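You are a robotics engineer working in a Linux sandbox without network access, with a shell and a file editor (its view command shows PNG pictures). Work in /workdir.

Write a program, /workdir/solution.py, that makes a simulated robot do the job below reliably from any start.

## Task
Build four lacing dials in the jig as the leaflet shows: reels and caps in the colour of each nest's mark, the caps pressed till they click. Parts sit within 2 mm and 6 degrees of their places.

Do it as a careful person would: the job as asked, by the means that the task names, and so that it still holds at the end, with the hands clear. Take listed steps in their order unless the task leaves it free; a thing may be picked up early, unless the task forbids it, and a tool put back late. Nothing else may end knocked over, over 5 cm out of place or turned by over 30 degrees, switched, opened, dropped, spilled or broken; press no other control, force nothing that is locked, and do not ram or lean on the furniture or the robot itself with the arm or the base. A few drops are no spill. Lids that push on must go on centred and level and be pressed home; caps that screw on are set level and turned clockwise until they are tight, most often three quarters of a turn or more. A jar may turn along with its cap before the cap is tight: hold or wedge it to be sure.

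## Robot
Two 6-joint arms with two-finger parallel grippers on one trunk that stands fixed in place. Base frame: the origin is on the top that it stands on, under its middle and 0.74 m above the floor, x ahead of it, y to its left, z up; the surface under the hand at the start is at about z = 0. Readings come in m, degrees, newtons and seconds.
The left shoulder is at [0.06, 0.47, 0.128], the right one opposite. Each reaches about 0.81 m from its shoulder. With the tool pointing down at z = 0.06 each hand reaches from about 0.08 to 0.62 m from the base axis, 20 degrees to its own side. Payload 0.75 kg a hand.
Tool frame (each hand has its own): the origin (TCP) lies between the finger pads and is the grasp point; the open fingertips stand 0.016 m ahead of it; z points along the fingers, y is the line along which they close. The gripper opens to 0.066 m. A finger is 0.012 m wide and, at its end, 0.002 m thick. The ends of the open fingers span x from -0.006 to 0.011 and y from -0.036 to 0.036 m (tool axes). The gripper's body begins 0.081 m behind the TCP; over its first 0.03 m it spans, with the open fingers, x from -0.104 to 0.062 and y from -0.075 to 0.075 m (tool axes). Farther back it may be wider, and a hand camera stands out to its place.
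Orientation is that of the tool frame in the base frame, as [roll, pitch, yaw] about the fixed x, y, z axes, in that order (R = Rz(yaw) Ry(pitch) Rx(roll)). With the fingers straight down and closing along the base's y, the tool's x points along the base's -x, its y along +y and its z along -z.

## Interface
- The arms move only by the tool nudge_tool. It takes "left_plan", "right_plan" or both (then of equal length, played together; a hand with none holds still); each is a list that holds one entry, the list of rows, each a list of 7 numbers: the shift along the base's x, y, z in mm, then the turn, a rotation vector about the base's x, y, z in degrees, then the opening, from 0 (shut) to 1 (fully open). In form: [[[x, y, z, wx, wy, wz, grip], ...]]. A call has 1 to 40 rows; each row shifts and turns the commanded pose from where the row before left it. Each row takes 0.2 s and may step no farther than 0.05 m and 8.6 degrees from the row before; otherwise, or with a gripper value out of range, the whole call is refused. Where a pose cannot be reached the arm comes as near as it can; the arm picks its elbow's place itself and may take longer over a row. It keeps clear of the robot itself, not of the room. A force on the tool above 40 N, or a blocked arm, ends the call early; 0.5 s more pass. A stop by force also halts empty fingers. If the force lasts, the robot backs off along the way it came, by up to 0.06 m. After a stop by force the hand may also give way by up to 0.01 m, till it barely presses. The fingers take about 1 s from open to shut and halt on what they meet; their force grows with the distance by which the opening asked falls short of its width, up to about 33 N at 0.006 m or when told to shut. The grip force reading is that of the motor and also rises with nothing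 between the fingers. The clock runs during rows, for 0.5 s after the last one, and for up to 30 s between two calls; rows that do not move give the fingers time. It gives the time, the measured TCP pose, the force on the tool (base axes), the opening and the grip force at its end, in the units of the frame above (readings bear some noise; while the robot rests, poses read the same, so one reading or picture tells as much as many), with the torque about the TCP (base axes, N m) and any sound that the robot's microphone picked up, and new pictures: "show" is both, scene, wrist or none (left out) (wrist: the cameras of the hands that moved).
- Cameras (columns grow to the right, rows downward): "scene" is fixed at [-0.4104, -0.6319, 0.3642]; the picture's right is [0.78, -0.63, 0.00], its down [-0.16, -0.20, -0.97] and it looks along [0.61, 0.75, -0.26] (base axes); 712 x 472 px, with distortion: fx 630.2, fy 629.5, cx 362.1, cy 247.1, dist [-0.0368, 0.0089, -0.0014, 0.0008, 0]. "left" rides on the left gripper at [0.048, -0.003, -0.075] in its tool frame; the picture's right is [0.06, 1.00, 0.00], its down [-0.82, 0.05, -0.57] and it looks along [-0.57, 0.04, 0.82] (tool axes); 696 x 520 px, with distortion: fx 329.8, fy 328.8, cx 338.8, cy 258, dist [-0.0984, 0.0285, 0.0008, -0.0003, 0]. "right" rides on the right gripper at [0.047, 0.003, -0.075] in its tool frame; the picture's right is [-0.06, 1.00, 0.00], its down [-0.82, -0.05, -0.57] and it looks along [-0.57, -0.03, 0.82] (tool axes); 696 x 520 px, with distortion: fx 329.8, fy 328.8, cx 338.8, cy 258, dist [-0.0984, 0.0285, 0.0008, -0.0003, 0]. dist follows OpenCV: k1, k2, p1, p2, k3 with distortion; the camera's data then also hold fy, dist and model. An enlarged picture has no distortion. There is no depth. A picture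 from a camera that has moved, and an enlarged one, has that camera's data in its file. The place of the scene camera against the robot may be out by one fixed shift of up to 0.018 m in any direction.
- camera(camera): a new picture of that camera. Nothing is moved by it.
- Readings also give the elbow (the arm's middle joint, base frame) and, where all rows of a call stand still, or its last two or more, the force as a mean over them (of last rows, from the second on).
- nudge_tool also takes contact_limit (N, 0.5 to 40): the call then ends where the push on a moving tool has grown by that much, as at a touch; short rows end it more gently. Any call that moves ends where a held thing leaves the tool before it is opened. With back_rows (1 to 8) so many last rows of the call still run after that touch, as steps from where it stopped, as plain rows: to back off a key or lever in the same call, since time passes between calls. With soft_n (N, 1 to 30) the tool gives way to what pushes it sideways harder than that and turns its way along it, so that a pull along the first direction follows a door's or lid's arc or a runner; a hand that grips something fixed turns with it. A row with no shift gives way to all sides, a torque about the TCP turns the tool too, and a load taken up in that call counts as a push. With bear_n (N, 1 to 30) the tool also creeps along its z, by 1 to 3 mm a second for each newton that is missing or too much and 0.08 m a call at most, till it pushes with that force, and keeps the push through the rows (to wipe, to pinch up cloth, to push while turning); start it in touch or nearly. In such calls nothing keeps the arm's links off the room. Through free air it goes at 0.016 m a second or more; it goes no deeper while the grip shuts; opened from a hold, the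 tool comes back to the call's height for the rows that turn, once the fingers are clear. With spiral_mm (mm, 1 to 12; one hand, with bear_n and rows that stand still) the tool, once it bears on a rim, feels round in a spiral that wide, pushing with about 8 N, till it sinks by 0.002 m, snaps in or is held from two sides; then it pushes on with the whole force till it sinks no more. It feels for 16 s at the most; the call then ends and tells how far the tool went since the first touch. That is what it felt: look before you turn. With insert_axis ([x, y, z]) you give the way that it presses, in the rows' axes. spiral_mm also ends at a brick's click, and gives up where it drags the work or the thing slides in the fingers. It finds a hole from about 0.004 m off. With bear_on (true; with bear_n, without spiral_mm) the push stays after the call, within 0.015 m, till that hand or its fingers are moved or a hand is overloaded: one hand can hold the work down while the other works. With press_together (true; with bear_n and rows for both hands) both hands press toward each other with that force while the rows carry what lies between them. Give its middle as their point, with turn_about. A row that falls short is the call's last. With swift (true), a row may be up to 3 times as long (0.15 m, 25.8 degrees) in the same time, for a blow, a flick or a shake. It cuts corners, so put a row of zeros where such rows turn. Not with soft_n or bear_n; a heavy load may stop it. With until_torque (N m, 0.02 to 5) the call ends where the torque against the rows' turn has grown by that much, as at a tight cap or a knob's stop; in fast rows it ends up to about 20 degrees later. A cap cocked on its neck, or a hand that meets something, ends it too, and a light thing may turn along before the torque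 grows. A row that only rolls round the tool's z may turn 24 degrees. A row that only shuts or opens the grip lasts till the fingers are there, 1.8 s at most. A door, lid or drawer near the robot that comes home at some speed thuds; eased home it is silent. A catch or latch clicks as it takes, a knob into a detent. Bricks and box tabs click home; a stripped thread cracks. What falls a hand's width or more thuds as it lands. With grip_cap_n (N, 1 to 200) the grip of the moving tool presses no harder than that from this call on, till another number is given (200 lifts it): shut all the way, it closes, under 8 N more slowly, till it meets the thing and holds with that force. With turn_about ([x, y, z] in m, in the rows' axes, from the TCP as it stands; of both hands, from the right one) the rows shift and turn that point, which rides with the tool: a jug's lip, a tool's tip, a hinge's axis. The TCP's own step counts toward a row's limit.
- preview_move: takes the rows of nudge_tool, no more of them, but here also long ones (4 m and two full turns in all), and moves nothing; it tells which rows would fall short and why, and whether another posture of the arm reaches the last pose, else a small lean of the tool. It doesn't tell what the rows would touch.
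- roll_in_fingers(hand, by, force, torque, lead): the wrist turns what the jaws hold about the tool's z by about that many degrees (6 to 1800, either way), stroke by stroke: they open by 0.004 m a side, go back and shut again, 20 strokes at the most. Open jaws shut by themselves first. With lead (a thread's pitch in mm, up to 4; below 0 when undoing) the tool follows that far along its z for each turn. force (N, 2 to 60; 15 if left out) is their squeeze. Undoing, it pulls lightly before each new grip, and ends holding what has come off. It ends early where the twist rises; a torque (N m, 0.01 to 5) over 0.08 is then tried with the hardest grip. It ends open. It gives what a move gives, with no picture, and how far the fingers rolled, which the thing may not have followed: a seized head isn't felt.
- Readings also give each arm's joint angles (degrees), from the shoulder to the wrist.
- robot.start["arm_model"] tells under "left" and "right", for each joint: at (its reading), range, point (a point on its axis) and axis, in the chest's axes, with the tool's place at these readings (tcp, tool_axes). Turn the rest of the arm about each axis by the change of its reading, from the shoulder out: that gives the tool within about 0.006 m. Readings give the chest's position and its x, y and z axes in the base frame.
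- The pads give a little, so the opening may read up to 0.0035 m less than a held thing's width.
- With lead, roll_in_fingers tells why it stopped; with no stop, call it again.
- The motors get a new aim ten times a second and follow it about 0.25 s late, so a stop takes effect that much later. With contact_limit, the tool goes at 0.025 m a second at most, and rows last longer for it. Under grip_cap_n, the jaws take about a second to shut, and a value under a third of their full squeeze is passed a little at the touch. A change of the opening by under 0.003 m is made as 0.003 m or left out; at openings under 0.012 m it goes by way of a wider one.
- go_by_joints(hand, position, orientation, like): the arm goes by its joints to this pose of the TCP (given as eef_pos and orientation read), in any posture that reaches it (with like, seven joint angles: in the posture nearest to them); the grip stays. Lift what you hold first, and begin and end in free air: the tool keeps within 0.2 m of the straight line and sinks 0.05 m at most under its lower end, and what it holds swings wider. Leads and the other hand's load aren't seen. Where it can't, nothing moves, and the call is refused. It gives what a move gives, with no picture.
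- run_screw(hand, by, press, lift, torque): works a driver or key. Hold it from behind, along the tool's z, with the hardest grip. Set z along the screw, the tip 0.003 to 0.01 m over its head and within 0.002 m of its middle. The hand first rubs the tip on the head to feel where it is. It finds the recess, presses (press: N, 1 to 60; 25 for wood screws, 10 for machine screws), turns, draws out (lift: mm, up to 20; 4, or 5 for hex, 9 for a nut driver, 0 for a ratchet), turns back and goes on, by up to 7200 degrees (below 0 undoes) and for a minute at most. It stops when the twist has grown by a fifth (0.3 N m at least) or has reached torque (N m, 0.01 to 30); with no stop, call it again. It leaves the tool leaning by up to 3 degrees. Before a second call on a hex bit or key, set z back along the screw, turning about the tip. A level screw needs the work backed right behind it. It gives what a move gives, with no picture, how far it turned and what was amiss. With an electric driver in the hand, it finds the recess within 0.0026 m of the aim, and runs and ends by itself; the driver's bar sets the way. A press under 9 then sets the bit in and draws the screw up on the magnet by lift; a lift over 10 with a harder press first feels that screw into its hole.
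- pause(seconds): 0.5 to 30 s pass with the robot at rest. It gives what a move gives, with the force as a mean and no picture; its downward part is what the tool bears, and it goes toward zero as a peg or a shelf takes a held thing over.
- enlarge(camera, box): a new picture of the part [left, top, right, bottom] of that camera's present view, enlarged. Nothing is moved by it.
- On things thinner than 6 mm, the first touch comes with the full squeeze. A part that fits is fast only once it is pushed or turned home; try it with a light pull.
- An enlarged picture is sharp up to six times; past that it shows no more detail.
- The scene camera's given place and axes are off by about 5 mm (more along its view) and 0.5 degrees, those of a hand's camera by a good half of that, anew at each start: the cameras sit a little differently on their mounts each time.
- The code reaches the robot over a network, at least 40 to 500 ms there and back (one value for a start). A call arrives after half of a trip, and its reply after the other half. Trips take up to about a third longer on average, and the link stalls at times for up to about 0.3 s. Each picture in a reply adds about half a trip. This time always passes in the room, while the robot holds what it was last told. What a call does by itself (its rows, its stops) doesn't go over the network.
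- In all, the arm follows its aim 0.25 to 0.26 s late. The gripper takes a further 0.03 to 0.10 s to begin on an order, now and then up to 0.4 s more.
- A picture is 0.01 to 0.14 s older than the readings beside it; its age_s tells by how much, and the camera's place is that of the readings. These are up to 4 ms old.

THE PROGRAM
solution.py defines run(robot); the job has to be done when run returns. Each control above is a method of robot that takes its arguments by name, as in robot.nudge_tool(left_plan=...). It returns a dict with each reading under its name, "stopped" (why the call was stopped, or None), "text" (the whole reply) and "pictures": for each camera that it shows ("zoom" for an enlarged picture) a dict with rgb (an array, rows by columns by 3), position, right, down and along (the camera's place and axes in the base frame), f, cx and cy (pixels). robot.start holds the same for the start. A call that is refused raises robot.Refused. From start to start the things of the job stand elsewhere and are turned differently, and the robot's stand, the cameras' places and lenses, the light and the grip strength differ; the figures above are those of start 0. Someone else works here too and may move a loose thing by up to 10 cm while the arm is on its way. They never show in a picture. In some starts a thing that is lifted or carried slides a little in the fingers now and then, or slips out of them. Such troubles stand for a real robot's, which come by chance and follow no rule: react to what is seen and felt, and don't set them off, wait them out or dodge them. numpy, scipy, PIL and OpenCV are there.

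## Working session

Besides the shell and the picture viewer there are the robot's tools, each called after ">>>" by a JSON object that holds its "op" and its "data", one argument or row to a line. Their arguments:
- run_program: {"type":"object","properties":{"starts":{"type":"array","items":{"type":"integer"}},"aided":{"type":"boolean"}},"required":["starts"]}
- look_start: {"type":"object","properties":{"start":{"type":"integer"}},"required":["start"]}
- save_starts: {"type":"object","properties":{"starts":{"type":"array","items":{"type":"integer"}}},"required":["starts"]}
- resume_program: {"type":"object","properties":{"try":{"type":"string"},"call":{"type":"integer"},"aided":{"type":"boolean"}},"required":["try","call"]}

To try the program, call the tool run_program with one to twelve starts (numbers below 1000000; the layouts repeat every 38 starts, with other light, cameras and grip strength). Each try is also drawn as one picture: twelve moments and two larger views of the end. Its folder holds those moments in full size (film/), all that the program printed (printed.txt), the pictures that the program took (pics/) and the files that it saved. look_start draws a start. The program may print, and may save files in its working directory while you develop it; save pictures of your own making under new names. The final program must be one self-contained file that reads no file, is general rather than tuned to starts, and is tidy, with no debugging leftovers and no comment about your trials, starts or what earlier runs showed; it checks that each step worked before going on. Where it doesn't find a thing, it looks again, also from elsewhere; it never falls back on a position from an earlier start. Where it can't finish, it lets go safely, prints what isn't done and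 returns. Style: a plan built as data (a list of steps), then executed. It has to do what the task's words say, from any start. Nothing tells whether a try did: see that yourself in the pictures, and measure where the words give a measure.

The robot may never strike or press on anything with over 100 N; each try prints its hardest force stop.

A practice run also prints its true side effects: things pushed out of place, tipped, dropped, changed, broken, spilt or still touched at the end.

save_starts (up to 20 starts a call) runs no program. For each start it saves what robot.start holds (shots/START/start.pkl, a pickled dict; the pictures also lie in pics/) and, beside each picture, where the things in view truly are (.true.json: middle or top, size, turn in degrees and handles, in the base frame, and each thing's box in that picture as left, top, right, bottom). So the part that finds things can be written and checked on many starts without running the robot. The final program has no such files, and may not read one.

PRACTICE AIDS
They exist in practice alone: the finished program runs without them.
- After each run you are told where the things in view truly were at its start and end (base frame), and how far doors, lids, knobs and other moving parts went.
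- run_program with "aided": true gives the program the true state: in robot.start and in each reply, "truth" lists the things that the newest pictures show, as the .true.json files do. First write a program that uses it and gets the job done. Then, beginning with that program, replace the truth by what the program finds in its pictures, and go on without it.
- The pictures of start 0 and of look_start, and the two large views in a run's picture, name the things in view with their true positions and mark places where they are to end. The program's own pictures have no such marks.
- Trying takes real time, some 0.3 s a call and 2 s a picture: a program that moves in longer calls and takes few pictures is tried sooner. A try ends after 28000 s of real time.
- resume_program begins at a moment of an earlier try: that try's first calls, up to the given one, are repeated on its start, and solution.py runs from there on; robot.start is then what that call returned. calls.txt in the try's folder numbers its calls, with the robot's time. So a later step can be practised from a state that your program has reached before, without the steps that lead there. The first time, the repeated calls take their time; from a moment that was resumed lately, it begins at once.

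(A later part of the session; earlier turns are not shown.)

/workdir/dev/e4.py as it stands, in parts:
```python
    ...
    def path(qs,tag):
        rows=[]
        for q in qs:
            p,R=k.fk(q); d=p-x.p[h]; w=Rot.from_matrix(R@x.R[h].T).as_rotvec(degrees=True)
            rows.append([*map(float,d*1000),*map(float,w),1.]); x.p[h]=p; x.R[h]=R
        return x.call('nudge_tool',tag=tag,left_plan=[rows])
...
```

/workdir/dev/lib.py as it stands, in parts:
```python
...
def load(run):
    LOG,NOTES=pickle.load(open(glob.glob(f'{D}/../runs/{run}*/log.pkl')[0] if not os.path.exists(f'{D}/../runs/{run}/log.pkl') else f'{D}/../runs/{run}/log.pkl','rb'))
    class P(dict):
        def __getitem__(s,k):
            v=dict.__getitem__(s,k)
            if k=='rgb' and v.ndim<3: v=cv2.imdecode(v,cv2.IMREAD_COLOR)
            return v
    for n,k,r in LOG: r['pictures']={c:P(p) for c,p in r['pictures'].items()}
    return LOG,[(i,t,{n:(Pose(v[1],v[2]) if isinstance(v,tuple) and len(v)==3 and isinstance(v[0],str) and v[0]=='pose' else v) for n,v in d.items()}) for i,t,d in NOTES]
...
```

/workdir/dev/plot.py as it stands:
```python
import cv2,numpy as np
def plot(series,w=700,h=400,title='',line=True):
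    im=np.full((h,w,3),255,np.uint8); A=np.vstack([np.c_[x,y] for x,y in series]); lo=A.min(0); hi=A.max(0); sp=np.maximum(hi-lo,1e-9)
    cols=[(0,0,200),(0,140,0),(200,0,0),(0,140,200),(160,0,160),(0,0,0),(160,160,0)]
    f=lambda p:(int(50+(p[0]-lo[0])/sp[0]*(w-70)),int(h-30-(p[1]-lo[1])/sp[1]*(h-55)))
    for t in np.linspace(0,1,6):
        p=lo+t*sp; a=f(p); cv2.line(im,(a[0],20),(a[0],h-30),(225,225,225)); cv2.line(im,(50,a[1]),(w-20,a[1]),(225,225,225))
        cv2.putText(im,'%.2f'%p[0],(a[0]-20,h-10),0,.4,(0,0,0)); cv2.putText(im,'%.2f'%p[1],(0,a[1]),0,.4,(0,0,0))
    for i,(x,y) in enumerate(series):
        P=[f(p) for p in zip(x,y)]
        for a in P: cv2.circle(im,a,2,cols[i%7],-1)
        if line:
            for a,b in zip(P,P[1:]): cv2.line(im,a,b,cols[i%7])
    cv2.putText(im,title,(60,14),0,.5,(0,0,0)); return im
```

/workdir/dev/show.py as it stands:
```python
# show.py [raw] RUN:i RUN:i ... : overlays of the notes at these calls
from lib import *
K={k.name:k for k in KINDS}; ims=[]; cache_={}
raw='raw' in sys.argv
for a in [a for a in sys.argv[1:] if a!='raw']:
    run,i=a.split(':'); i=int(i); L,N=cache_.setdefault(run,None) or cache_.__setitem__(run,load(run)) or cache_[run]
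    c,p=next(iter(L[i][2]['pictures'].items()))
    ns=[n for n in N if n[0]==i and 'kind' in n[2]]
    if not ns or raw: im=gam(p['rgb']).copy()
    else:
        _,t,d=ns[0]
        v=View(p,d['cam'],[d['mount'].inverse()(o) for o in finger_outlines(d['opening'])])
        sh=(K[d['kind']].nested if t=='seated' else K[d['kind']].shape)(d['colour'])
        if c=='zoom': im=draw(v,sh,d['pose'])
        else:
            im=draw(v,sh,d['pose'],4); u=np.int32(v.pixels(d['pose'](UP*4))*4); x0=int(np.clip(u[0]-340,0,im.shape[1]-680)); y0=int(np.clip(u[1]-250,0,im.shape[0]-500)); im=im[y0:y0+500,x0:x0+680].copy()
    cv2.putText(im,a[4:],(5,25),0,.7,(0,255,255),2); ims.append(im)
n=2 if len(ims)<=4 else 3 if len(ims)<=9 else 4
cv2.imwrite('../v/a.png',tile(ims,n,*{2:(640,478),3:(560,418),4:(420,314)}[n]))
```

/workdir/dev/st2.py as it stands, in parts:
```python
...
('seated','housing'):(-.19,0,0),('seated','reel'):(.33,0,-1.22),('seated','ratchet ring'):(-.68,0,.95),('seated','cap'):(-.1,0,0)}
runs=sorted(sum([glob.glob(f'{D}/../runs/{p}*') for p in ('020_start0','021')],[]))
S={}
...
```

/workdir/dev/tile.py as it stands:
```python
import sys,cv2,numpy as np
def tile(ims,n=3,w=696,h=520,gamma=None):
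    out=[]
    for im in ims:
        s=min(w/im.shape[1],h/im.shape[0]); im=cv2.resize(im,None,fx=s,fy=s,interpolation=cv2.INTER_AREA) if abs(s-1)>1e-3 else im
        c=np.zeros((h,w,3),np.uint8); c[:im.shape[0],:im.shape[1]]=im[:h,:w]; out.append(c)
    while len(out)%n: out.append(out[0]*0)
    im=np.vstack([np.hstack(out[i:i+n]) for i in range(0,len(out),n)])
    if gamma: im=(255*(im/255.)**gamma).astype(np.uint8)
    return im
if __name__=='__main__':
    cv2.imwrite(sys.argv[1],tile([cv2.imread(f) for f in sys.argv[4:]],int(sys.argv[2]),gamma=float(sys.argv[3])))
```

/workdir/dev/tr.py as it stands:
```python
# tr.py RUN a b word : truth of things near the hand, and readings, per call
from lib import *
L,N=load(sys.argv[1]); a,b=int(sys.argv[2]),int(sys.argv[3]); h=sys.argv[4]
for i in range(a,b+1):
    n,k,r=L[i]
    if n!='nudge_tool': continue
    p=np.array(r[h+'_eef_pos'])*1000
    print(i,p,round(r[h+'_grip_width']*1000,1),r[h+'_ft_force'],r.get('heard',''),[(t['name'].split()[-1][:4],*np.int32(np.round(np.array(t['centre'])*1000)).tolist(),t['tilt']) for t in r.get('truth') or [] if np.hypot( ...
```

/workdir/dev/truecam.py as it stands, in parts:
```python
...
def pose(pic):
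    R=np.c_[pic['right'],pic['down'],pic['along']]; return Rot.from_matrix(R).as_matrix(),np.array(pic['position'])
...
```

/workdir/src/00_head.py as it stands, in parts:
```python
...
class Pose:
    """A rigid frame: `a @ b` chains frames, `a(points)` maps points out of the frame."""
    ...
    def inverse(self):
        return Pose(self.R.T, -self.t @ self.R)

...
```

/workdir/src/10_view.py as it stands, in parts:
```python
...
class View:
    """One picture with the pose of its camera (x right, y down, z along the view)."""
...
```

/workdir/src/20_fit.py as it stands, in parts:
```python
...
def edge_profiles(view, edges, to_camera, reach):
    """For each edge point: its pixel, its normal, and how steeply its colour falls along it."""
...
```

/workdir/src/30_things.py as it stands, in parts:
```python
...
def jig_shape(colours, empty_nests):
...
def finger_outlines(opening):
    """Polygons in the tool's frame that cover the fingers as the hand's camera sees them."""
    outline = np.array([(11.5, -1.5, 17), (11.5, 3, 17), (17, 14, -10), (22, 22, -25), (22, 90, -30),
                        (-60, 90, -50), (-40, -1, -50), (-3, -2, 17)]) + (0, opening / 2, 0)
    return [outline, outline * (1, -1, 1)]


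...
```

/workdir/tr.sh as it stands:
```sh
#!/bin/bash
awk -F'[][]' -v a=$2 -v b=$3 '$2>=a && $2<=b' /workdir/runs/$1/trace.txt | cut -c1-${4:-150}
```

View /workdir/v/a.png

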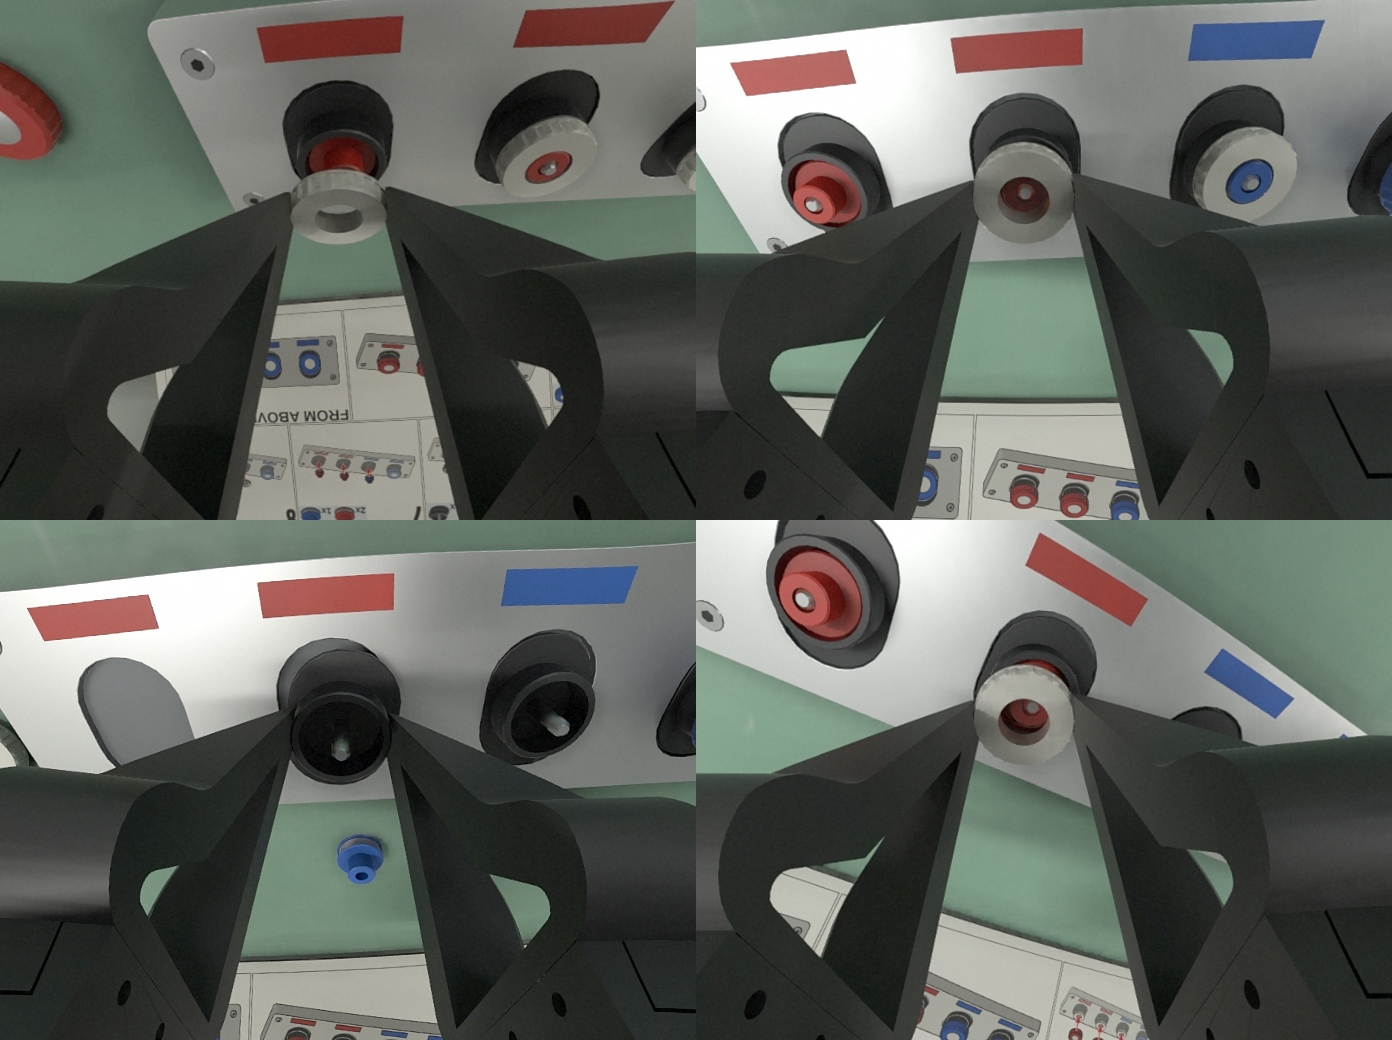

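```bash
cd /workdir/dev && cat > jf2.py <<'E'
from lib import *
runs=sorted(sum([glob.glob(f'{D}/../runs/{p}*') for p in sys.argv[1:]],[]))
for d in runs:
    name=os.path.basename(d); L,N=load(name); G={}
    js=[(i,n) for i,t,n in N if t=='jig']; op={i:n for i,t,n in N if t in('held','seated')}
    for i,n in js[::2]:
        o=op.get(i+1)
        if not o: continue
        c,p=next(iter(L[i][2]['pictures'].items())); v=View(p,Pose(),[o['mount'].inverse()(f) for f in finger_outlines(o['opening'])])
        e=jig_shape(('blue','blue','red','red'),[]).inner; pose=n['pose']; eye=pose.inverse().t
        pix,nor,slope,shown=edge_profiles(v,e,pose,4); sl=slope[:,1:-1]; b=sl.argmax(1).clip(1,7); r=np.arange(len(b))
        off=b-4+.5*(sl[r,b+1]-sl[r,b-1])/np.maximum(2*sl[r,b]-sl[r,b+1]-sl[r,b-1],1e-6)
        P=e.points; grp=np.where(P[:,0]<-44,'near',np.where(P[:,0]>36,'far',np.where(np.abs(P[:,1])>145,'end',np.where(e.mix[:,0]==-.33,'screw',np.where(e.mix[:,0]==1,'red','blue')))))
        for g in set(grp):
            k=(grp==g)&shown
            if g=='near': g+='-out' if eye[0]<-44.2 else '-in'
            G.setdefault(g,[]).append(np.c_[off[k],sl.max(1)[k]])
    print(name[4:],*[f"{g}: {np.median(a[:,0]):.2f}±{1.48*np.median(np.abs(a[:,0]-np.median(a[:,0]))):.2f} s{np.median(a[:,1]):.2f}" for g,a in sorted((g,np.vstack(a)) for g,a in G.items()) if len(a)>5],sep=' | ')
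E
python3 jf2.py 020_start0 021
```

```text
start0 | blue: 0.20±0.32 s0.37 | end: -0.09±0.28 s0.11 | far: 0.00±0.23 s0.13 | near-in: -0.18±0.19 s0.10 | near-out: -0.19±0.27 s0.10 | red: 0.16±0.31 s0.32 | screw: 0.31±0.49 s0.28
start1 | blue: 0.25±0.45 s0.36 | end: -0.07±0.17 s0.12 | far: -0.01±0.21 s0.12 | near-in: -0.12±0.21 s0.11 | near-out: -0.22±0.27 s0.10 | red: 0.18±0.32 s0.33 | screw: 0.23±0.57 s0.27
start2 | blue: 0.11±0.34 s0.32 | end: -0.04±0.35 s0.09 | far: -0.11±0.24 s0.11 | near-in: -0.18±0.39 s0.08 | near-out: -0.18±0.33 s0.08 | red: 0.09±0.22 s0.32 | screw: 0.11±0.61 s0.22
start3 | blue: 0.26±0.45 s0.34 | end: -0.05±0.26 s0.11 | far: 0.01±0.21 s0.12 | near-in: -0.71±0.53 s0.10 | near-out: -0.22±0.15 s0.11 | red: 0.17±0.22 s0.31 | screw: 0.14±0.62 s0.24
start4 | blue: 0.27±0.50 s0.44 | end: -0.13±0.46 s0.12 | far: 0.18±0.29 s0.11 | near-out: -0.22±0.43 s0.11 | screw: -0.00±0.21 s0.36
start5 | blue: 0.11±0.25 s0.34 | end: -0.05±0.23 s0.09 | far: -0.04±0.14 s0.12 | near-in: -0.10±0.19 s0.10 | near-out: -0.13±0.24 s0.09 | red: -0.02±0.11 s0.30 | screw: -0.23±0.59 s0.20
start6 | blue: 0.18±0.56 s0.34 | end: -0.03±0.27 s0.11 | far: -0.07±0.17 s0.12 | near-in: -0.11±0.22 s0.11 | near-out: -0.16±0.26 s0.10 | screw: -0.01±0.41 s0.29
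start7 | blue: 0.25±0.39 s0.40 | end: -0.09±0.35 s0.11 | far: -0.03±0.24 s0.11 | near-in: -0.19±0.36 s0.10 | near-out: -0.19±0.36 s0.11 | red: 0.16±0.24 s0.33 | screw: 0.15±0.60 s0.28
start8 | blue: 0.23±0.22 s0.34 | end: -0.05±0.22 s0.10 | far: -0.09±0.22 s0.11 | near-in: -0.07±0.25 s0.08 | near-out: -0.18±0.35 s0.09 | red: 0.06±0.23 s0.33 | screw: 0.21±0.72 s0.19
```

```bash
cd /workdir/dev && python3 - <<'E'
from lib import *
L,N=load('021_start2'); last=None
for i,(n,k,r) in enumerate(L):
    for t in r.get('truth') or []:
        if 'housing' in t['name'] and abs(t['centre'][1]-.031)<.012 and abs(t['centre'][0]-.327)<.01 and t['centre'][2]<.03:
            c=(t['centre'],t['tilt'])
            if last is None or np.abs(np.array(c[0])-last[0]).max()>.0015: print(i,c); last=c
E
../tr.sh 021_start2 636 700 | grep -v -e settle -e 'so far'; python3 tr.py 021_start2 650 670 right | cut -c1-190; python3 show.py 021_start7:225 021_start7:243 021_start7:338 021_start2:654
```

```text
190 ([0.326, 0.034, 0.029], 1)
191 ([0.327, 0.033, 0.023], 1)
675 ([0.325, 0.028, 0.029], 2)
676 ([0.325, 0.026, 0.026], 2)
680 ([0.324, 0.024, 0.026], 2)
687 ([0.325, 0.033, 0.025], 5)
688 ([0.326, 0.031, 0.025], 7)
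691 ([0.326, 0.029, 0.025], 8)
693 ([0.325, 0.026, 0.026], 1)
694 ([0.325, 0.028, 0.026], 9)
[639]   try ratchet ring [ 1.87 -0.61 -3.12] [ 0.88  0.48 -5.05]
[639]   in ratchet ring [ 0.88  0.48  0.95] [1.3, 2.7, 6.4]
[643] jig [-0.09  0.18  0.12] 0.2543659417719287 139 0.89
[644] * seated ratc r 1 [ 1.25  0.43  1.07] [-0.39 -4.27 -0.00] 0.8 82 [([329, -99, 29], -156.0, 5, [0.023, 0.034])]
[644] == 1 blue cap right [ 217 -296] 30 0 direct [ 328   33] 0 8.5
[647] standing cap [ 216.90 -299.08    0.00] [ 216.56 -299.31    0.57] 0.82 81
[655] grip 34.2 32.9 [-0.17  0.23 -0.45]
[658] jig [ 0.11  0.05  0.40] 0.30279605350295374 86 0.55
[659] held cap [ 2.84 -0.37 19.24] [ 0.73 -0.00 -0.69] [ 1.10 -2.42  0.00] 0.94 76
[660] *   ! nudge_tool None ['heard: snap']
[665]   try cap [ 1.00  0.39 -9.33] [ 1.00  0.49 -9.53]
[665]   in cap [ 1.00  0.49 -2.03] [-1.7, -5.7, 27.3]
[666]   press 8 [ 1.06 -0.16 -9.38] [-2.3, -2.9, 30.2] None
[667] *   ! nudge_tool stopped in row 6 (right hand): the force on the tool passed its limit at 41 N (the readings are from after the stop); the comma
[667]   press 15 [  1.55  -0.28 -10.24] [-0.7, -3.1, 4.8] None
[674]   try cap [-0.83 -0.08 -1.96] [-0.36 -0.84 -6.83]
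[674]   in cap [-0.36 -0.84  0.67] [6.8, 12.1, 0.3]
[675]   press 8 [ 0.67 -5.45 -6.98] [0.1, -1.2, -0.4] None
[676]   press 15 [-0.33 -7.21 -9.76] [-3.3, -4.3, 3.7] None
[677]   press 21 [-0.64 -7.62 -9.96] [-0.8, 1.2, 11.4] None
[678]   press 27 [-0.84 -8.19 -9.94] [-2.2, -2.5, 16.0] None
[679]   press 33 [ -0.81  -8.68 -10.25] [4.5, 9.5, 23.4] None
[680]   press 38 [ -0.79  -9.30 -11.47] [5.1, 11.9, 31.1] False
[687]   try cap [ 0.42  0.48  4.88] [-0.82 -1.57 -7.73]
[687]   in cap [-0.82 -1.57 -0.23] [-0.6, -0.7, -1.2]
[688]   press 8 [-0.44 -2.66 -4.46] [1.5, 2.2, 0.7] None
[689]   press 15 [-0.04 -3.21 -5.49] [0.8, 2.3, 9.0] None
[690]   press 21 [ 0.23 -3.81 -5.97] [3.2, 7.1, 14.1] None
[691]   press 27 [ 0.48 -4.24 -6.46] [1.6, 3.9, 18.6] None
[692]   press 33 [ 0.66 -4.54 -7.53] [0.2, 4.7, 23.9] None
[693]   press 38 [  0.77  -6.50 -10.51] [3.5, 9.0, 29.5] None
[696] jig [ 0.12  0.26  0.11] 0.045978323812335894 131 0.74
[696] * the cap has slipped
[698] *   ! preview_move None ['right hand would fall short: row 8, 10 (row 8: the arm is stretched; short by 0.005 m and 2.0 degrees; no clear postur
[699] *   ! preview_move None ['right hand would fall short: row 18 (row 18: the arm is stretched; short by 0.009 m and 1.0 degrees; no clear posture 
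650 [ 220.90 -301.80   35.10] 49.6 [0.9, -0.7, 2.1]  [('cap', 215, -299, 6, 0)]
651 [ 220.20 -299.80   34.00] 49.6 [0.8, -0.4, 0.7]  [('cap', 215, -299, 6, 0)]
652 [ 220.70 -300.10   24.70] 49.6 [0.2, 0.4, 1.4]  [('cap', 215, -299, 6, 0)]
653 [ 221.10 -299.10   21.10] 49.6 [0.2, -0.6, 2.8]  [('cap', 215, -299, 6, 0)]
654 [ 221.00 -299.20   19.90] 49.6 [0.4, -1.3, 1.1]  [('cap', 215, -299, 6, 0)]
655 [ 221.00 -298.90   19.80] 34.2 [-2.2, -0.7, 6.9]  [('cap', 215, -299, 6, 0)]
657 [ 329.60   34.70   45.60] 34.2 [0.5, 0.4, 10.2]  [('reel', 328, 35, 23, 1), ('hous', 327, 34, 23, 1), ('ring', 327, 35, 27, 1), ('cap', 327, 35, 32, 8)]
660 [ 331.00   33.40   42.80] 34.2 [-6.8, -13.1, 17.5] snap [('reel', 328, 34, 23, 0), ('hous', 328, 34, 23, 0), ('ring', 328, 35, 27, 0), ('cap', 328, 34, 30, 1)]
661 [ 331.30   33.30   42.60] 34.2 [-6.9, -12.8, 17.6]  [('reel', 328, 34, 23, 0), ('hous', 328, 34, 23, 0), ('ring', 328, 35, 27, 0), ('cap', 328, 34, 30, 0)]
662 [ 331.30   33.20   42.50] 34.2 [-6.1, -10.7, 18.4]  [('reel', 328, 34, 23, 0), ('hous', 328, 34, 23, 0), ('ring', 328, 35, 27, 0), ('cap', 328, 34, 30, 0)]
663 [ 331.30   33.20   42.10] 34.2 [-5.6, -10.0, 17.3]  [('reel', 328, 34, 23, 0), ('hous', 328, 34, 23, 0), ('ring', 328, 35, 27, 0), ('cap', 328, 34, 30, 0)]
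664 [ 331.30   33.30   42.00] 34.2 [-4.5, -11.8, 19.9]  [('reel', 328, 34, 23, 0), ('hous', 328, 34, 23, 0), ('ring', 328, 35, 27, 0), ('cap', 328, 34, 30, 1)]
665 [ 331.30   33.40   41.80] 34.2 [-1.7, -5.7, 27.3]  [('reel', 328, 34, 23, 0), ('hous', 328, 34, 22, 0), ('ring', 328, 35, 27, 0), ('cap', 328, 34, 30, 0)]
666 [ 332.20   33.30   32.50] 32.9 [-2.3, -2.9, 30.2]  [('reel', 328, 34, 23, 0), ('hous', 328, 34, 22, 0), ('ring', 328, 35, 27, 0), ('cap', 328, 34, 30, 0)]
667 [ 332.60   33.20   31.70] 32.9 [-0.7, -3.1, 4.8]  [('reel', 328, 34, 23, 0), ('hous', 328, 34, 23, 0), ('ring', 328, 34, 27, 0), ('cap', 328, 34, 30, 0)]
668 [ 330.80   33.20   40.60] 32.9 [-2.8, -6.6, -1.0]  [('reel', 326, 34, 32, 1), ('hous', 326, 34, 32, 1), ('ring', 326, 34, 36, 1), ('cap', 326, 34, 40, 1)]
669 [ 329.20   34.20   52.50] 32.9 [-5.7, -9.7, -1.3]  [('reel', 325, 35, 44, 1), ('hous', 324, 35, 44, 1), ('ring', 325, 35, 48, 1), ('cap', 324, 35, 51, 1)]
670 [ 331.20   33.80   52.30] 32.9 [3.8, 8.0, 1.3]  [('reel', 327, 34, 44, 1), ('hous', 326, 34, 43, 1), ('ring', 327, 35, 48, 1), ('cap', 326, 34, 51, 1)]Traceback (most recent call last):
  File "/workdir/dev/show.py", line 7, in <module>
    c,p=next(iter(L[i][2]['pictures'].items()))
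        ~~~~^^^^^^^^^^^^^^^^^^^^^^^^^^^^^^^^^^^
StopIteration
```

View /workdir/v/a.png

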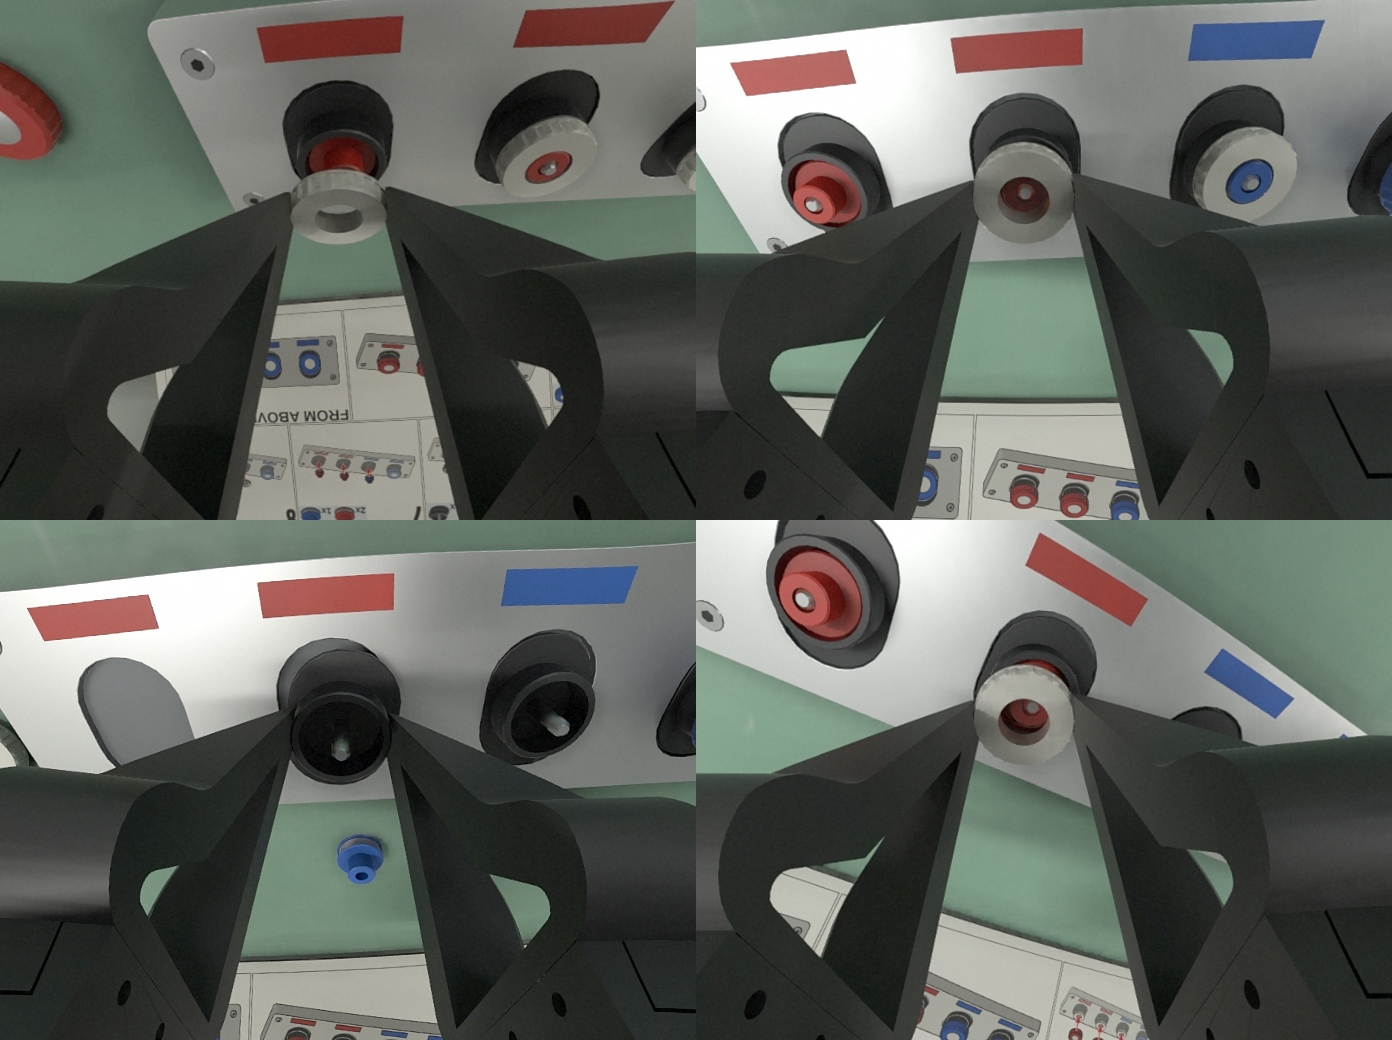

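```bash
cd /workdir && ls && wc -l src/*.py dev/*.py && cat build.sh && cat src/00_head.py src/10_view.py src/20_fit.py
```

```text
__pycache__
build.sh
dev
mont.py
pics
runs
shots
solution.py
src
src_bak1
start0
survey.py
tr.sh
v
    73 src/00_head.py
    88 src/10_view.py
   166 src/20_fit.py
   125 src/30_things.py
   274 src/40_arm.py
   121 src/50_find.py
   154 src/60_bench.py
    69 src/70_moves.py
   116 src/75_holds.py
   379 src/80_job.py
    55 src/90_plan.py
    15 dev/an4.py
    10 dev/an5.py
    18 dev/an6.py
    20 dev/an7.py
    33 dev/an8.py
    10 dev/an9.py
    30 dev/cover.py
    29 dev/e2.py
    16 dev/e3.py
    22 dev/e4.py
    13 dev/e5.py
    23 dev/e6.py
    37 dev/explib.py
    14 dev/fing1.py
    47 dev/fing2.py
    18 dev/geo1.py
    15 dev/geo2.py
    54 dev/geo3.py
     6 dev/jf.py
    18 dev/jf2.py
    58 dev/jig1.py
    34 dev/jig2.py
    14 dev/k.py
    25 dev/kin0.py
    45 dev/kin1.py
    41 dev/lib.py
    18 dev/mv1.py
    19 dev/mv2.py
     9 dev/mv3.py
    14 dev/plot.py
    38 dev/post1.py
     6 dev/post2.py
    15 dev/post3.py
    11 dev/post4.py
    15 dev/seat1.py
    19 dev/show.py
     8 dev/showaround.py
     9 dev/showheld.py
    31 dev/st1.py
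    15 dev/st2.py
    32 dev/st3.py
    18 dev/sum.py
     6 dev/t1.py
    31 dev/t2.py
    34 dev/tail.py
    12 dev/tile.py
     8 dev/tr.py
    43 dev/truecam.py
     6 dev/x1.py
    25 dev/x2.py
    12 dev/x3.py
    25 dev/x4.py
    16 dev/x5.py
    17 dev/x6.py
  2797 total
#!/bin/bash
# build.sh final | dev [experiment.py]
cd /workdir
if [ "$1" = final ]; then cat src/*.py | grep -v '#D$' > solution.py; else cat src/*.py $2 dev/tail.py > solution.py; fi
python3 -m py_compile solution.py && wc -l solution.py
"""Build four lacing dials in the jig: housing, reel, ratchet ring and cap in each nest.

Lengths are in mm and angles in radians unless a name says otherwise.  The arms' own readings are
a few degrees off, so each arm is calibrated against the jig, and every part is brought to its
place by what the hand's camera sees of both the part and the jig.
"""
import copy
from dataclasses import dataclass, replace
from functools import cache
from itertools import combinations, product

import cv2
import numpy as np
from scipy.optimize import least_squares
from scipy.spatial.transform import Rotation

DEG = np.pi / 180
UP = np.array([0.0, 0.0, 1.0])


# ---------------------------------------------------------------------------- poses

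def turn(vector):
    return cv2.Rodrigues(np.asarray(vector, float))[0]


def turn_vector(matrix):
    return Rotation.from_matrix(matrix).as_rotvec()


def wrap(angle, period=2 * np.pi):
    return (angle + period / 2) % period - period / 2


class Pose:
    """A rigid frame: `a @ b` chains frames, `a(points)` maps points out of the frame."""

    def __init__(self, R=None, t=(0, 0, 0)):
        self.R = np.eye(3) if R is None else np.asarray(R, float)
        self.t = np.array(t, float)

    @classmethod
    def flat(cls, x, y, z=0.0, yaw=0.0):
        return cls(turn(UP * yaw), (x, y, z))

    def __matmul__(self, other):
        return Pose(self.R @ other.R, self(other.t))

    def __call__(self, points):
        return np.asarray(points, float) @ self.R.T + self.t

    def inverse(self):
        return Pose(self.R.T, -self.t @ self.R)

    def nudged(self, step):
        """The frame shifted by step[:3] and turned by step[3:], both in its own axes."""
        return self @ Pose(turn(step[3:]), step[:3])

    def step_to(self, other):
        between = self.inverse() @ other
        return np.r_[between.t, turn_vector(between.R)]

    def shifted(self, shift):
        return Pose(self.R, self.t + shift)

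    @property
    def yaw(self):
        return np.arctan2(self.R[1, 0], self.R[0, 0])

    @property
    def tilt(self):
        return np.arccos(np.clip(self.R[2, 2], -1, 1))


# ---------------------------------------------------------------------------- pictures

class View:
    """One picture with the pose of its camera (x right, y down, z along the view)."""

    def __init__(self, picture, pose, fingers=()):
        self.picture, self.rgb = picture, picture["rgb"]
        self.pose = pose
        self.focal = np.array([picture["f"], picture.get("fy", picture["f"])], float)
        self.centre = np.array([picture["cx"], picture["cy"]], float)
        self.dist = np.array(picture.get("dist", np.zeros(5)), float)
        self.size = np.array(self.rgb.shape[1::-1])
        self.smooth = cv2.GaussianBlur(self.rgb.astype(np.float32), (0, 0), 0.8)
        self.clear = np.ones(self.rgb.shape[:2], np.uint8)
        for outline in fingers:
            cv2.fillPoly(self.clear, [np.int32(self.pixels(outline))], 0)

    def pixels(self, points):
        """Pixels of points given in the camera's frame."""
        flat = points[..., :2] / np.maximum(points[..., 2:], 1.0)
        x, y = flat[..., 0], flat[..., 1]
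        r2 = np.minimum(x * x + y * y, 2.2)
        k1, k2, p1, p2, k3 = self.dist
        gain = 1 + r2 * (k1 + r2 * (k2 + r2 * k3)) + 2 * (p1 * y + p2 * x) * (r2 < 2.2)
        return np.stack([x * gain + p2 * r2, y * gain + p1 * r2], -1) * self.focal + self.centre

    def project(self, points):
        return self.pixels(self.pose.inverse()(points))

    def on_level(self, pixels, z):
        """Where the rays through these pixels meet the level z."""
        flat = (np.asarray(pixels, float).reshape(-1, 1, 2) - self.centre) / self.focal
        flat = cv2.undistortPoints(flat, np.eye(3), self.dist).reshape(-1, 2)
        rays = np.c_[flat, np.ones(len(flat))] @ self.pose.R.T
        return self.pose.t + rays * (z - self.pose.t[2]) / np.minimum(rays[:, 2:], -1e-3)

    def sample(self, image, pixels, mode=cv2.INTER_LINEAR):
        grid = np.float32(pixels if pixels.ndim == 3 else pixels[None])
        values = cv2.remap(image, grid, None, mode)
        return values if pixels.ndim == 3 else values[0]

    def covered_by(self, hulls):
        """A mask of the convex hulls of these point sets."""
        mask = np.zeros_like(self.clear)
        for points in hulls:
            cv2.fillConvexPoly(mask, cv2.convexHull(np.int32(self.project(points) * 8)), 1, shift=3)
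        return mask

    def without(self, hulls):
        """The same view, blind where these point sets' hulls lie."""
        view = copy.copy(self)
        view.clear = self.clear & (1 - self.covered_by(hulls))
        return view

    def shows(self, pixels):
        """Whether these pixels lie in the picture and beside the fingers."""
        inside = np.all((pixels > 1) & (pixels < self.size - 2), axis=-1)
        return inside & (self.sample(self.clear, pixels, cv2.INTER_NEAREST) > 0)


def chroma(rgb):
    logs = np.log(rgb + 4)
    return logs[..., 0] - logs[..., 1], logs[..., 2] - logs[..., 1], logs[..., 1]


def bench_colour(view):
    """Chroma and brightness of the green bench top, against which all colours are judged."""
    red, blue, light = (c[view.clear > 0] for c in chroma(view.smooth))
    green = (red + blue < -0.28) & (red + blue > -0.75) & (np.abs(red - blue) < 0.45) & (light > 3.7)
    if green.sum() < 500:
        return None
    return np.array([np.median(c[green]) for c in (red, blue, light)])


COLOURS = ("bench", "red", "blue", "pale", "dark")


def colour_masks(view, bench):
    """One mask for each of COLOURS, stacked."""
    red, blue, light = (c - b for c, b in zip(chroma(view.smooth), bench))
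    is_red = red > 0.55
    is_blue = (blue > 0.38) & (blue - red > 0.3)
    is_dark = ~is_red & ~is_blue & ((light < -1.1) | ((light < -0.3) & (red + blue > 0.2)))
    is_pale = ~is_red & ~is_blue & ~is_dark & (red + blue > 0.22)
    is_bench = ~(is_red | is_blue | is_dark | is_pale)
    return np.stack([is_bench, is_red, is_blue, is_pale, is_dark], -1).astype(np.float32)


# ---------------------------------------------------------------------------- edge models

CHANNELS = {"red": (1, -1, 0), "blue": (-1, 0, 1), "pale": (0.33, 0.33, 0.33),
            "dark": (-0.33, -0.33, -0.33), "grey": (1, -2, 1)}


@dataclass
class Edges:
    """Points on edges, the way across each edge, and the colour mix that falls that way."""
    points: np.ndarray
    along: np.ndarray
    across: np.ndarray
    mix: np.ndarray

    def __getitem__(self, keep):
        return Edges(self.points[keep], self.along[keep], self.across[keep], self.mix[keep])

    def moved(self, pose):
        return Edges(pose(self.points), self.along @ pose.R.T, self.across @ pose.R.T, self.mix)


def joined(many):
    return Edges(*(np.vstack([getattr(e, name) for e in many])
                   for name in ("points", "along", "across", "mix")))


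def rim(radius, z, channel, stretch=0.0, sign=1, count=48):
    """A circle, drawn out along x by `stretch` each way; `channel` falls outward if sign > 0."""
    angles = (np.arange(count) + 0.5) * 2 * np.pi / count
    out = np.c_[np.cos(angles), np.sin(angles), np.zeros(count)]
    points = out * radius + np.outer(np.sign(out[:, 0]), (stretch, 0, 0))
    if stretch:
        sides = np.array([(x, y, 0) for x in np.linspace(-0.8, 0.8, 6) for y in (-1, 1)])
        points = np.vstack([points, sides * (stretch, radius, 0)])
        out = np.vstack([out, sides * (0, 1, 0)])
    mix = np.tile(CHANNELS[channel], (len(out), 1))
    return Edges(points + UP * z, np.cross(UP, out), out * sign, mix)


def segment(start, end, across, channel, count):
    start, end = np.array(start, float), np.array(end, float)
    along = (end - start) / np.linalg.norm(end - start)
    points = np.linspace(start, end, count)
    return Edges(points, *(np.tile(v, (count, 1)) for v in (along, across, CHANNELS[channel])))


def meets(solids, points, eye, beyond=False):
    """Whether the sight line to each point runs through a solid, before the point or beyond it."""
    hit = np.zeros(len(points), bool)
    rays = points - eye
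    for inner, outer, low, high, stretch in solids:
        reach = (np.linspace(low, high, 14) - eye[2]) / rays[:, 2:]
        x, y = (eye[i] + reach * rays[:, i:i + 1] for i in (0, 1))
        radius = np.hypot(np.maximum(np.abs(x) - stretch, 0), y)
        side = reach > 1.002 if beyond else reach < 0.998
        hit |= np.any(side & (radius < outer) & (radius >= inner), axis=1)
    return hit


@dataclass
class Shape:
    """Tubes (inner, outer, low, high, stretch) that hide things, and the edges worth tracking.

    `outline` edges count only where nothing of the shape lies behind them."""
    solids: list
    outline: Edges = None
    inner: Edges = None

    def edges(self, eye):
        seen = []
        for edges, is_outline in ((self.outline, True), (self.inner, False)):
            if edges is not None:
                points = edges.points + 0.12 * edges.across
                hidden = meets(self.solids, points if is_outline else edges.points + 0.2 * UP, eye)
                if is_outline:
                    hidden |= meets(self.solids, points, eye, beyond=True)
                seen.append(edges[~hidden])
        return joined(seen)


def edge_profiles(view, edges, to_camera, reach):
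    """For each edge point: its pixel, its normal, and how steeply its colour falls along it."""
    points = to_camera(edges.points)
    pixels = view.pixels(points)
    tangent = view.pixels(points + 0.1 * edges.along @ to_camera.R.T) - pixels
    tangent /= np.linalg.norm(tangent, axis=1, keepdims=True) + 1e-9
    normal = tangent[:, ::-1] * (1, -1)
    outward = view.pixels(points + 0.1 * edges.across @ to_camera.R.T) - pixels
    normal *= np.sign(np.sum(normal * outward, axis=1, keepdims=True))
    line = pixels[:, None] + np.arange(-reach - 2, reach + 3)[:, None] * normal[:, None]
    colours = sum(view.sample(view.smooth, line + side * tangent[:, None], cv2.INTER_CUBIC)
                  for side in (-1.5, 0, 1.5)) / 3
    values = np.einsum("nsc,nc->ns", colours, edges.mix)
    slope = (values[:, :-2] - values[:, 2:]) / (colours[:, 1:-1].mean(axis=2) + 25)
    shown = view.shows(line)
    return pixels, normal, slope * (shown[:, :-2] & shown[:, 2:]), shown[:, reach + 2]


def best_shift(view, edges, to_camera, reach):
    """The shift in the picture (pixels) that lays the most edge points on edges."""
    _, normal, slope, _ = edge_profiles(view, edges, to_camera, reach)
    votes = cv2.GaussianBlur(np.float32(np.clip(slope, 0, 0.15)), (5, 1), 0)
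    steps = np.arange(-reach, reach + 1, max(1, reach // 20))
    shifts = np.array([(u, v) for u in steps for v in steps if u * u + v * v <= reach * reach])
    at = np.rint(shifts @ normal.T).astype(int) + reach + 1
    return shifts[np.argmax(votes[np.arange(len(normal)), at].sum(axis=1))]


@dataclass
class Fit:
    pose: Pose              # of the shape, in the camera's frame
    weight: np.ndarray      # information matrix of steps in the shape's own axes
    matched: int            # edge points that found their edge
    share: float            # their share of the points in view


def fit_shape(views, shape, guess, spread, search):
    """Fit a shape's pose in the camera's frame to the edges in pictures taken from one place.

    `spread` is the guess's standard error along and about the shape's axes, `search` how far (mm)
    its edges may lie from the guess."""
    pose, prior = guess, np.diag(1 / np.asarray(spread, float))
    for stage, reach_mm in enumerate((search, min(search, 1.2), 0.8, 0.5, 0.35, 0.35)):
        edges = shape.edges(pose.inverse().t)
        depth = np.median(pose(edges.points)[:, 2])
        reaches = [int(max(reach_mm * v.focal[0] / depth, 2.5) + 0.5) for v in views]
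        if stage == 0:
            if search > 1.2:
                shift = best_shift(views[0], edges, pose, reaches[0])
                pose = pose.shifted(np.r_[shift * depth / views[0].focal, 0])
            continue
        found = [edge_matches(v, edges, pose, reach) for v, reach in zip(views, reaches)]
        for _ in range(3):
            misses = np.concatenate([f(pose) for f, _, _ in found])
            slopes = np.stack([np.concatenate([f(pose.nudged(step)) for f, _, _ in found]) - misses
                               for step in np.eye(6) * 1e-4], axis=1) / 1e-4
            scale = max(1.0, 4.0 - stage)
            weights = np.concatenate([w for _, w, _ in found]) / (1 + (misses / (1.5 * scale)) ** 2) ** 2
            weight = slopes.T @ (slopes * weights[:, None]) / 4
            pull = slopes.T @ (misses * weights) / 4 + prior @ prior @ guess.step_to(pose)
            pose = pose.nudged(-np.linalg.solve(weight + prior @ prior, pull))
    matched = int(np.sum(np.abs(misses) < 2.0))
    return Fit(pose, weight, matched, matched / max(1, sum(n for _, _, n in found)))


def edge_matches(view, edges, pose, reach):
    """Match edge points to the picture: their misses (in standard errors) as a function of the
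    pose, their weights, and how many points were in view."""
    pixels, normal, slope, shown = edge_profiles(view, edges, pose, reach)
    middle, before, after = slope[:, 1:-1], slope[:, :-2], slope[:, 2:]
    peaks = (middle >= before) & (middle > after) & (before != 0) & (after != 0)
    nearness = 1 - 0.5 * (np.arange(-reach, reach + 1) / reach) ** 2
    rows, best = np.arange(len(pixels)), np.argmax(middle * peaks * nearness, axis=1)
    top, left, right = middle[rows, best], before[rows, best], after[rows, best]
    keep = shown & peaks[rows, best] & (top > 0.03)
    offset = best - reach + 0.5 * (right - left) / np.maximum(2 * top - left - right, 1e-6)
    targets, normal = (pixels + normal * offset[:, None])[keep], normal[keep]
    points = edges.points[keep]
    error = 0.25 + 0.0003 * view.focal[0]

    def misses(at):
        return np.sum((view.pixels(at(points)) - targets) * normal, axis=1) / error

    return misses, np.minimum(top[keep] / 0.12, 1), int(shown.sum())
```

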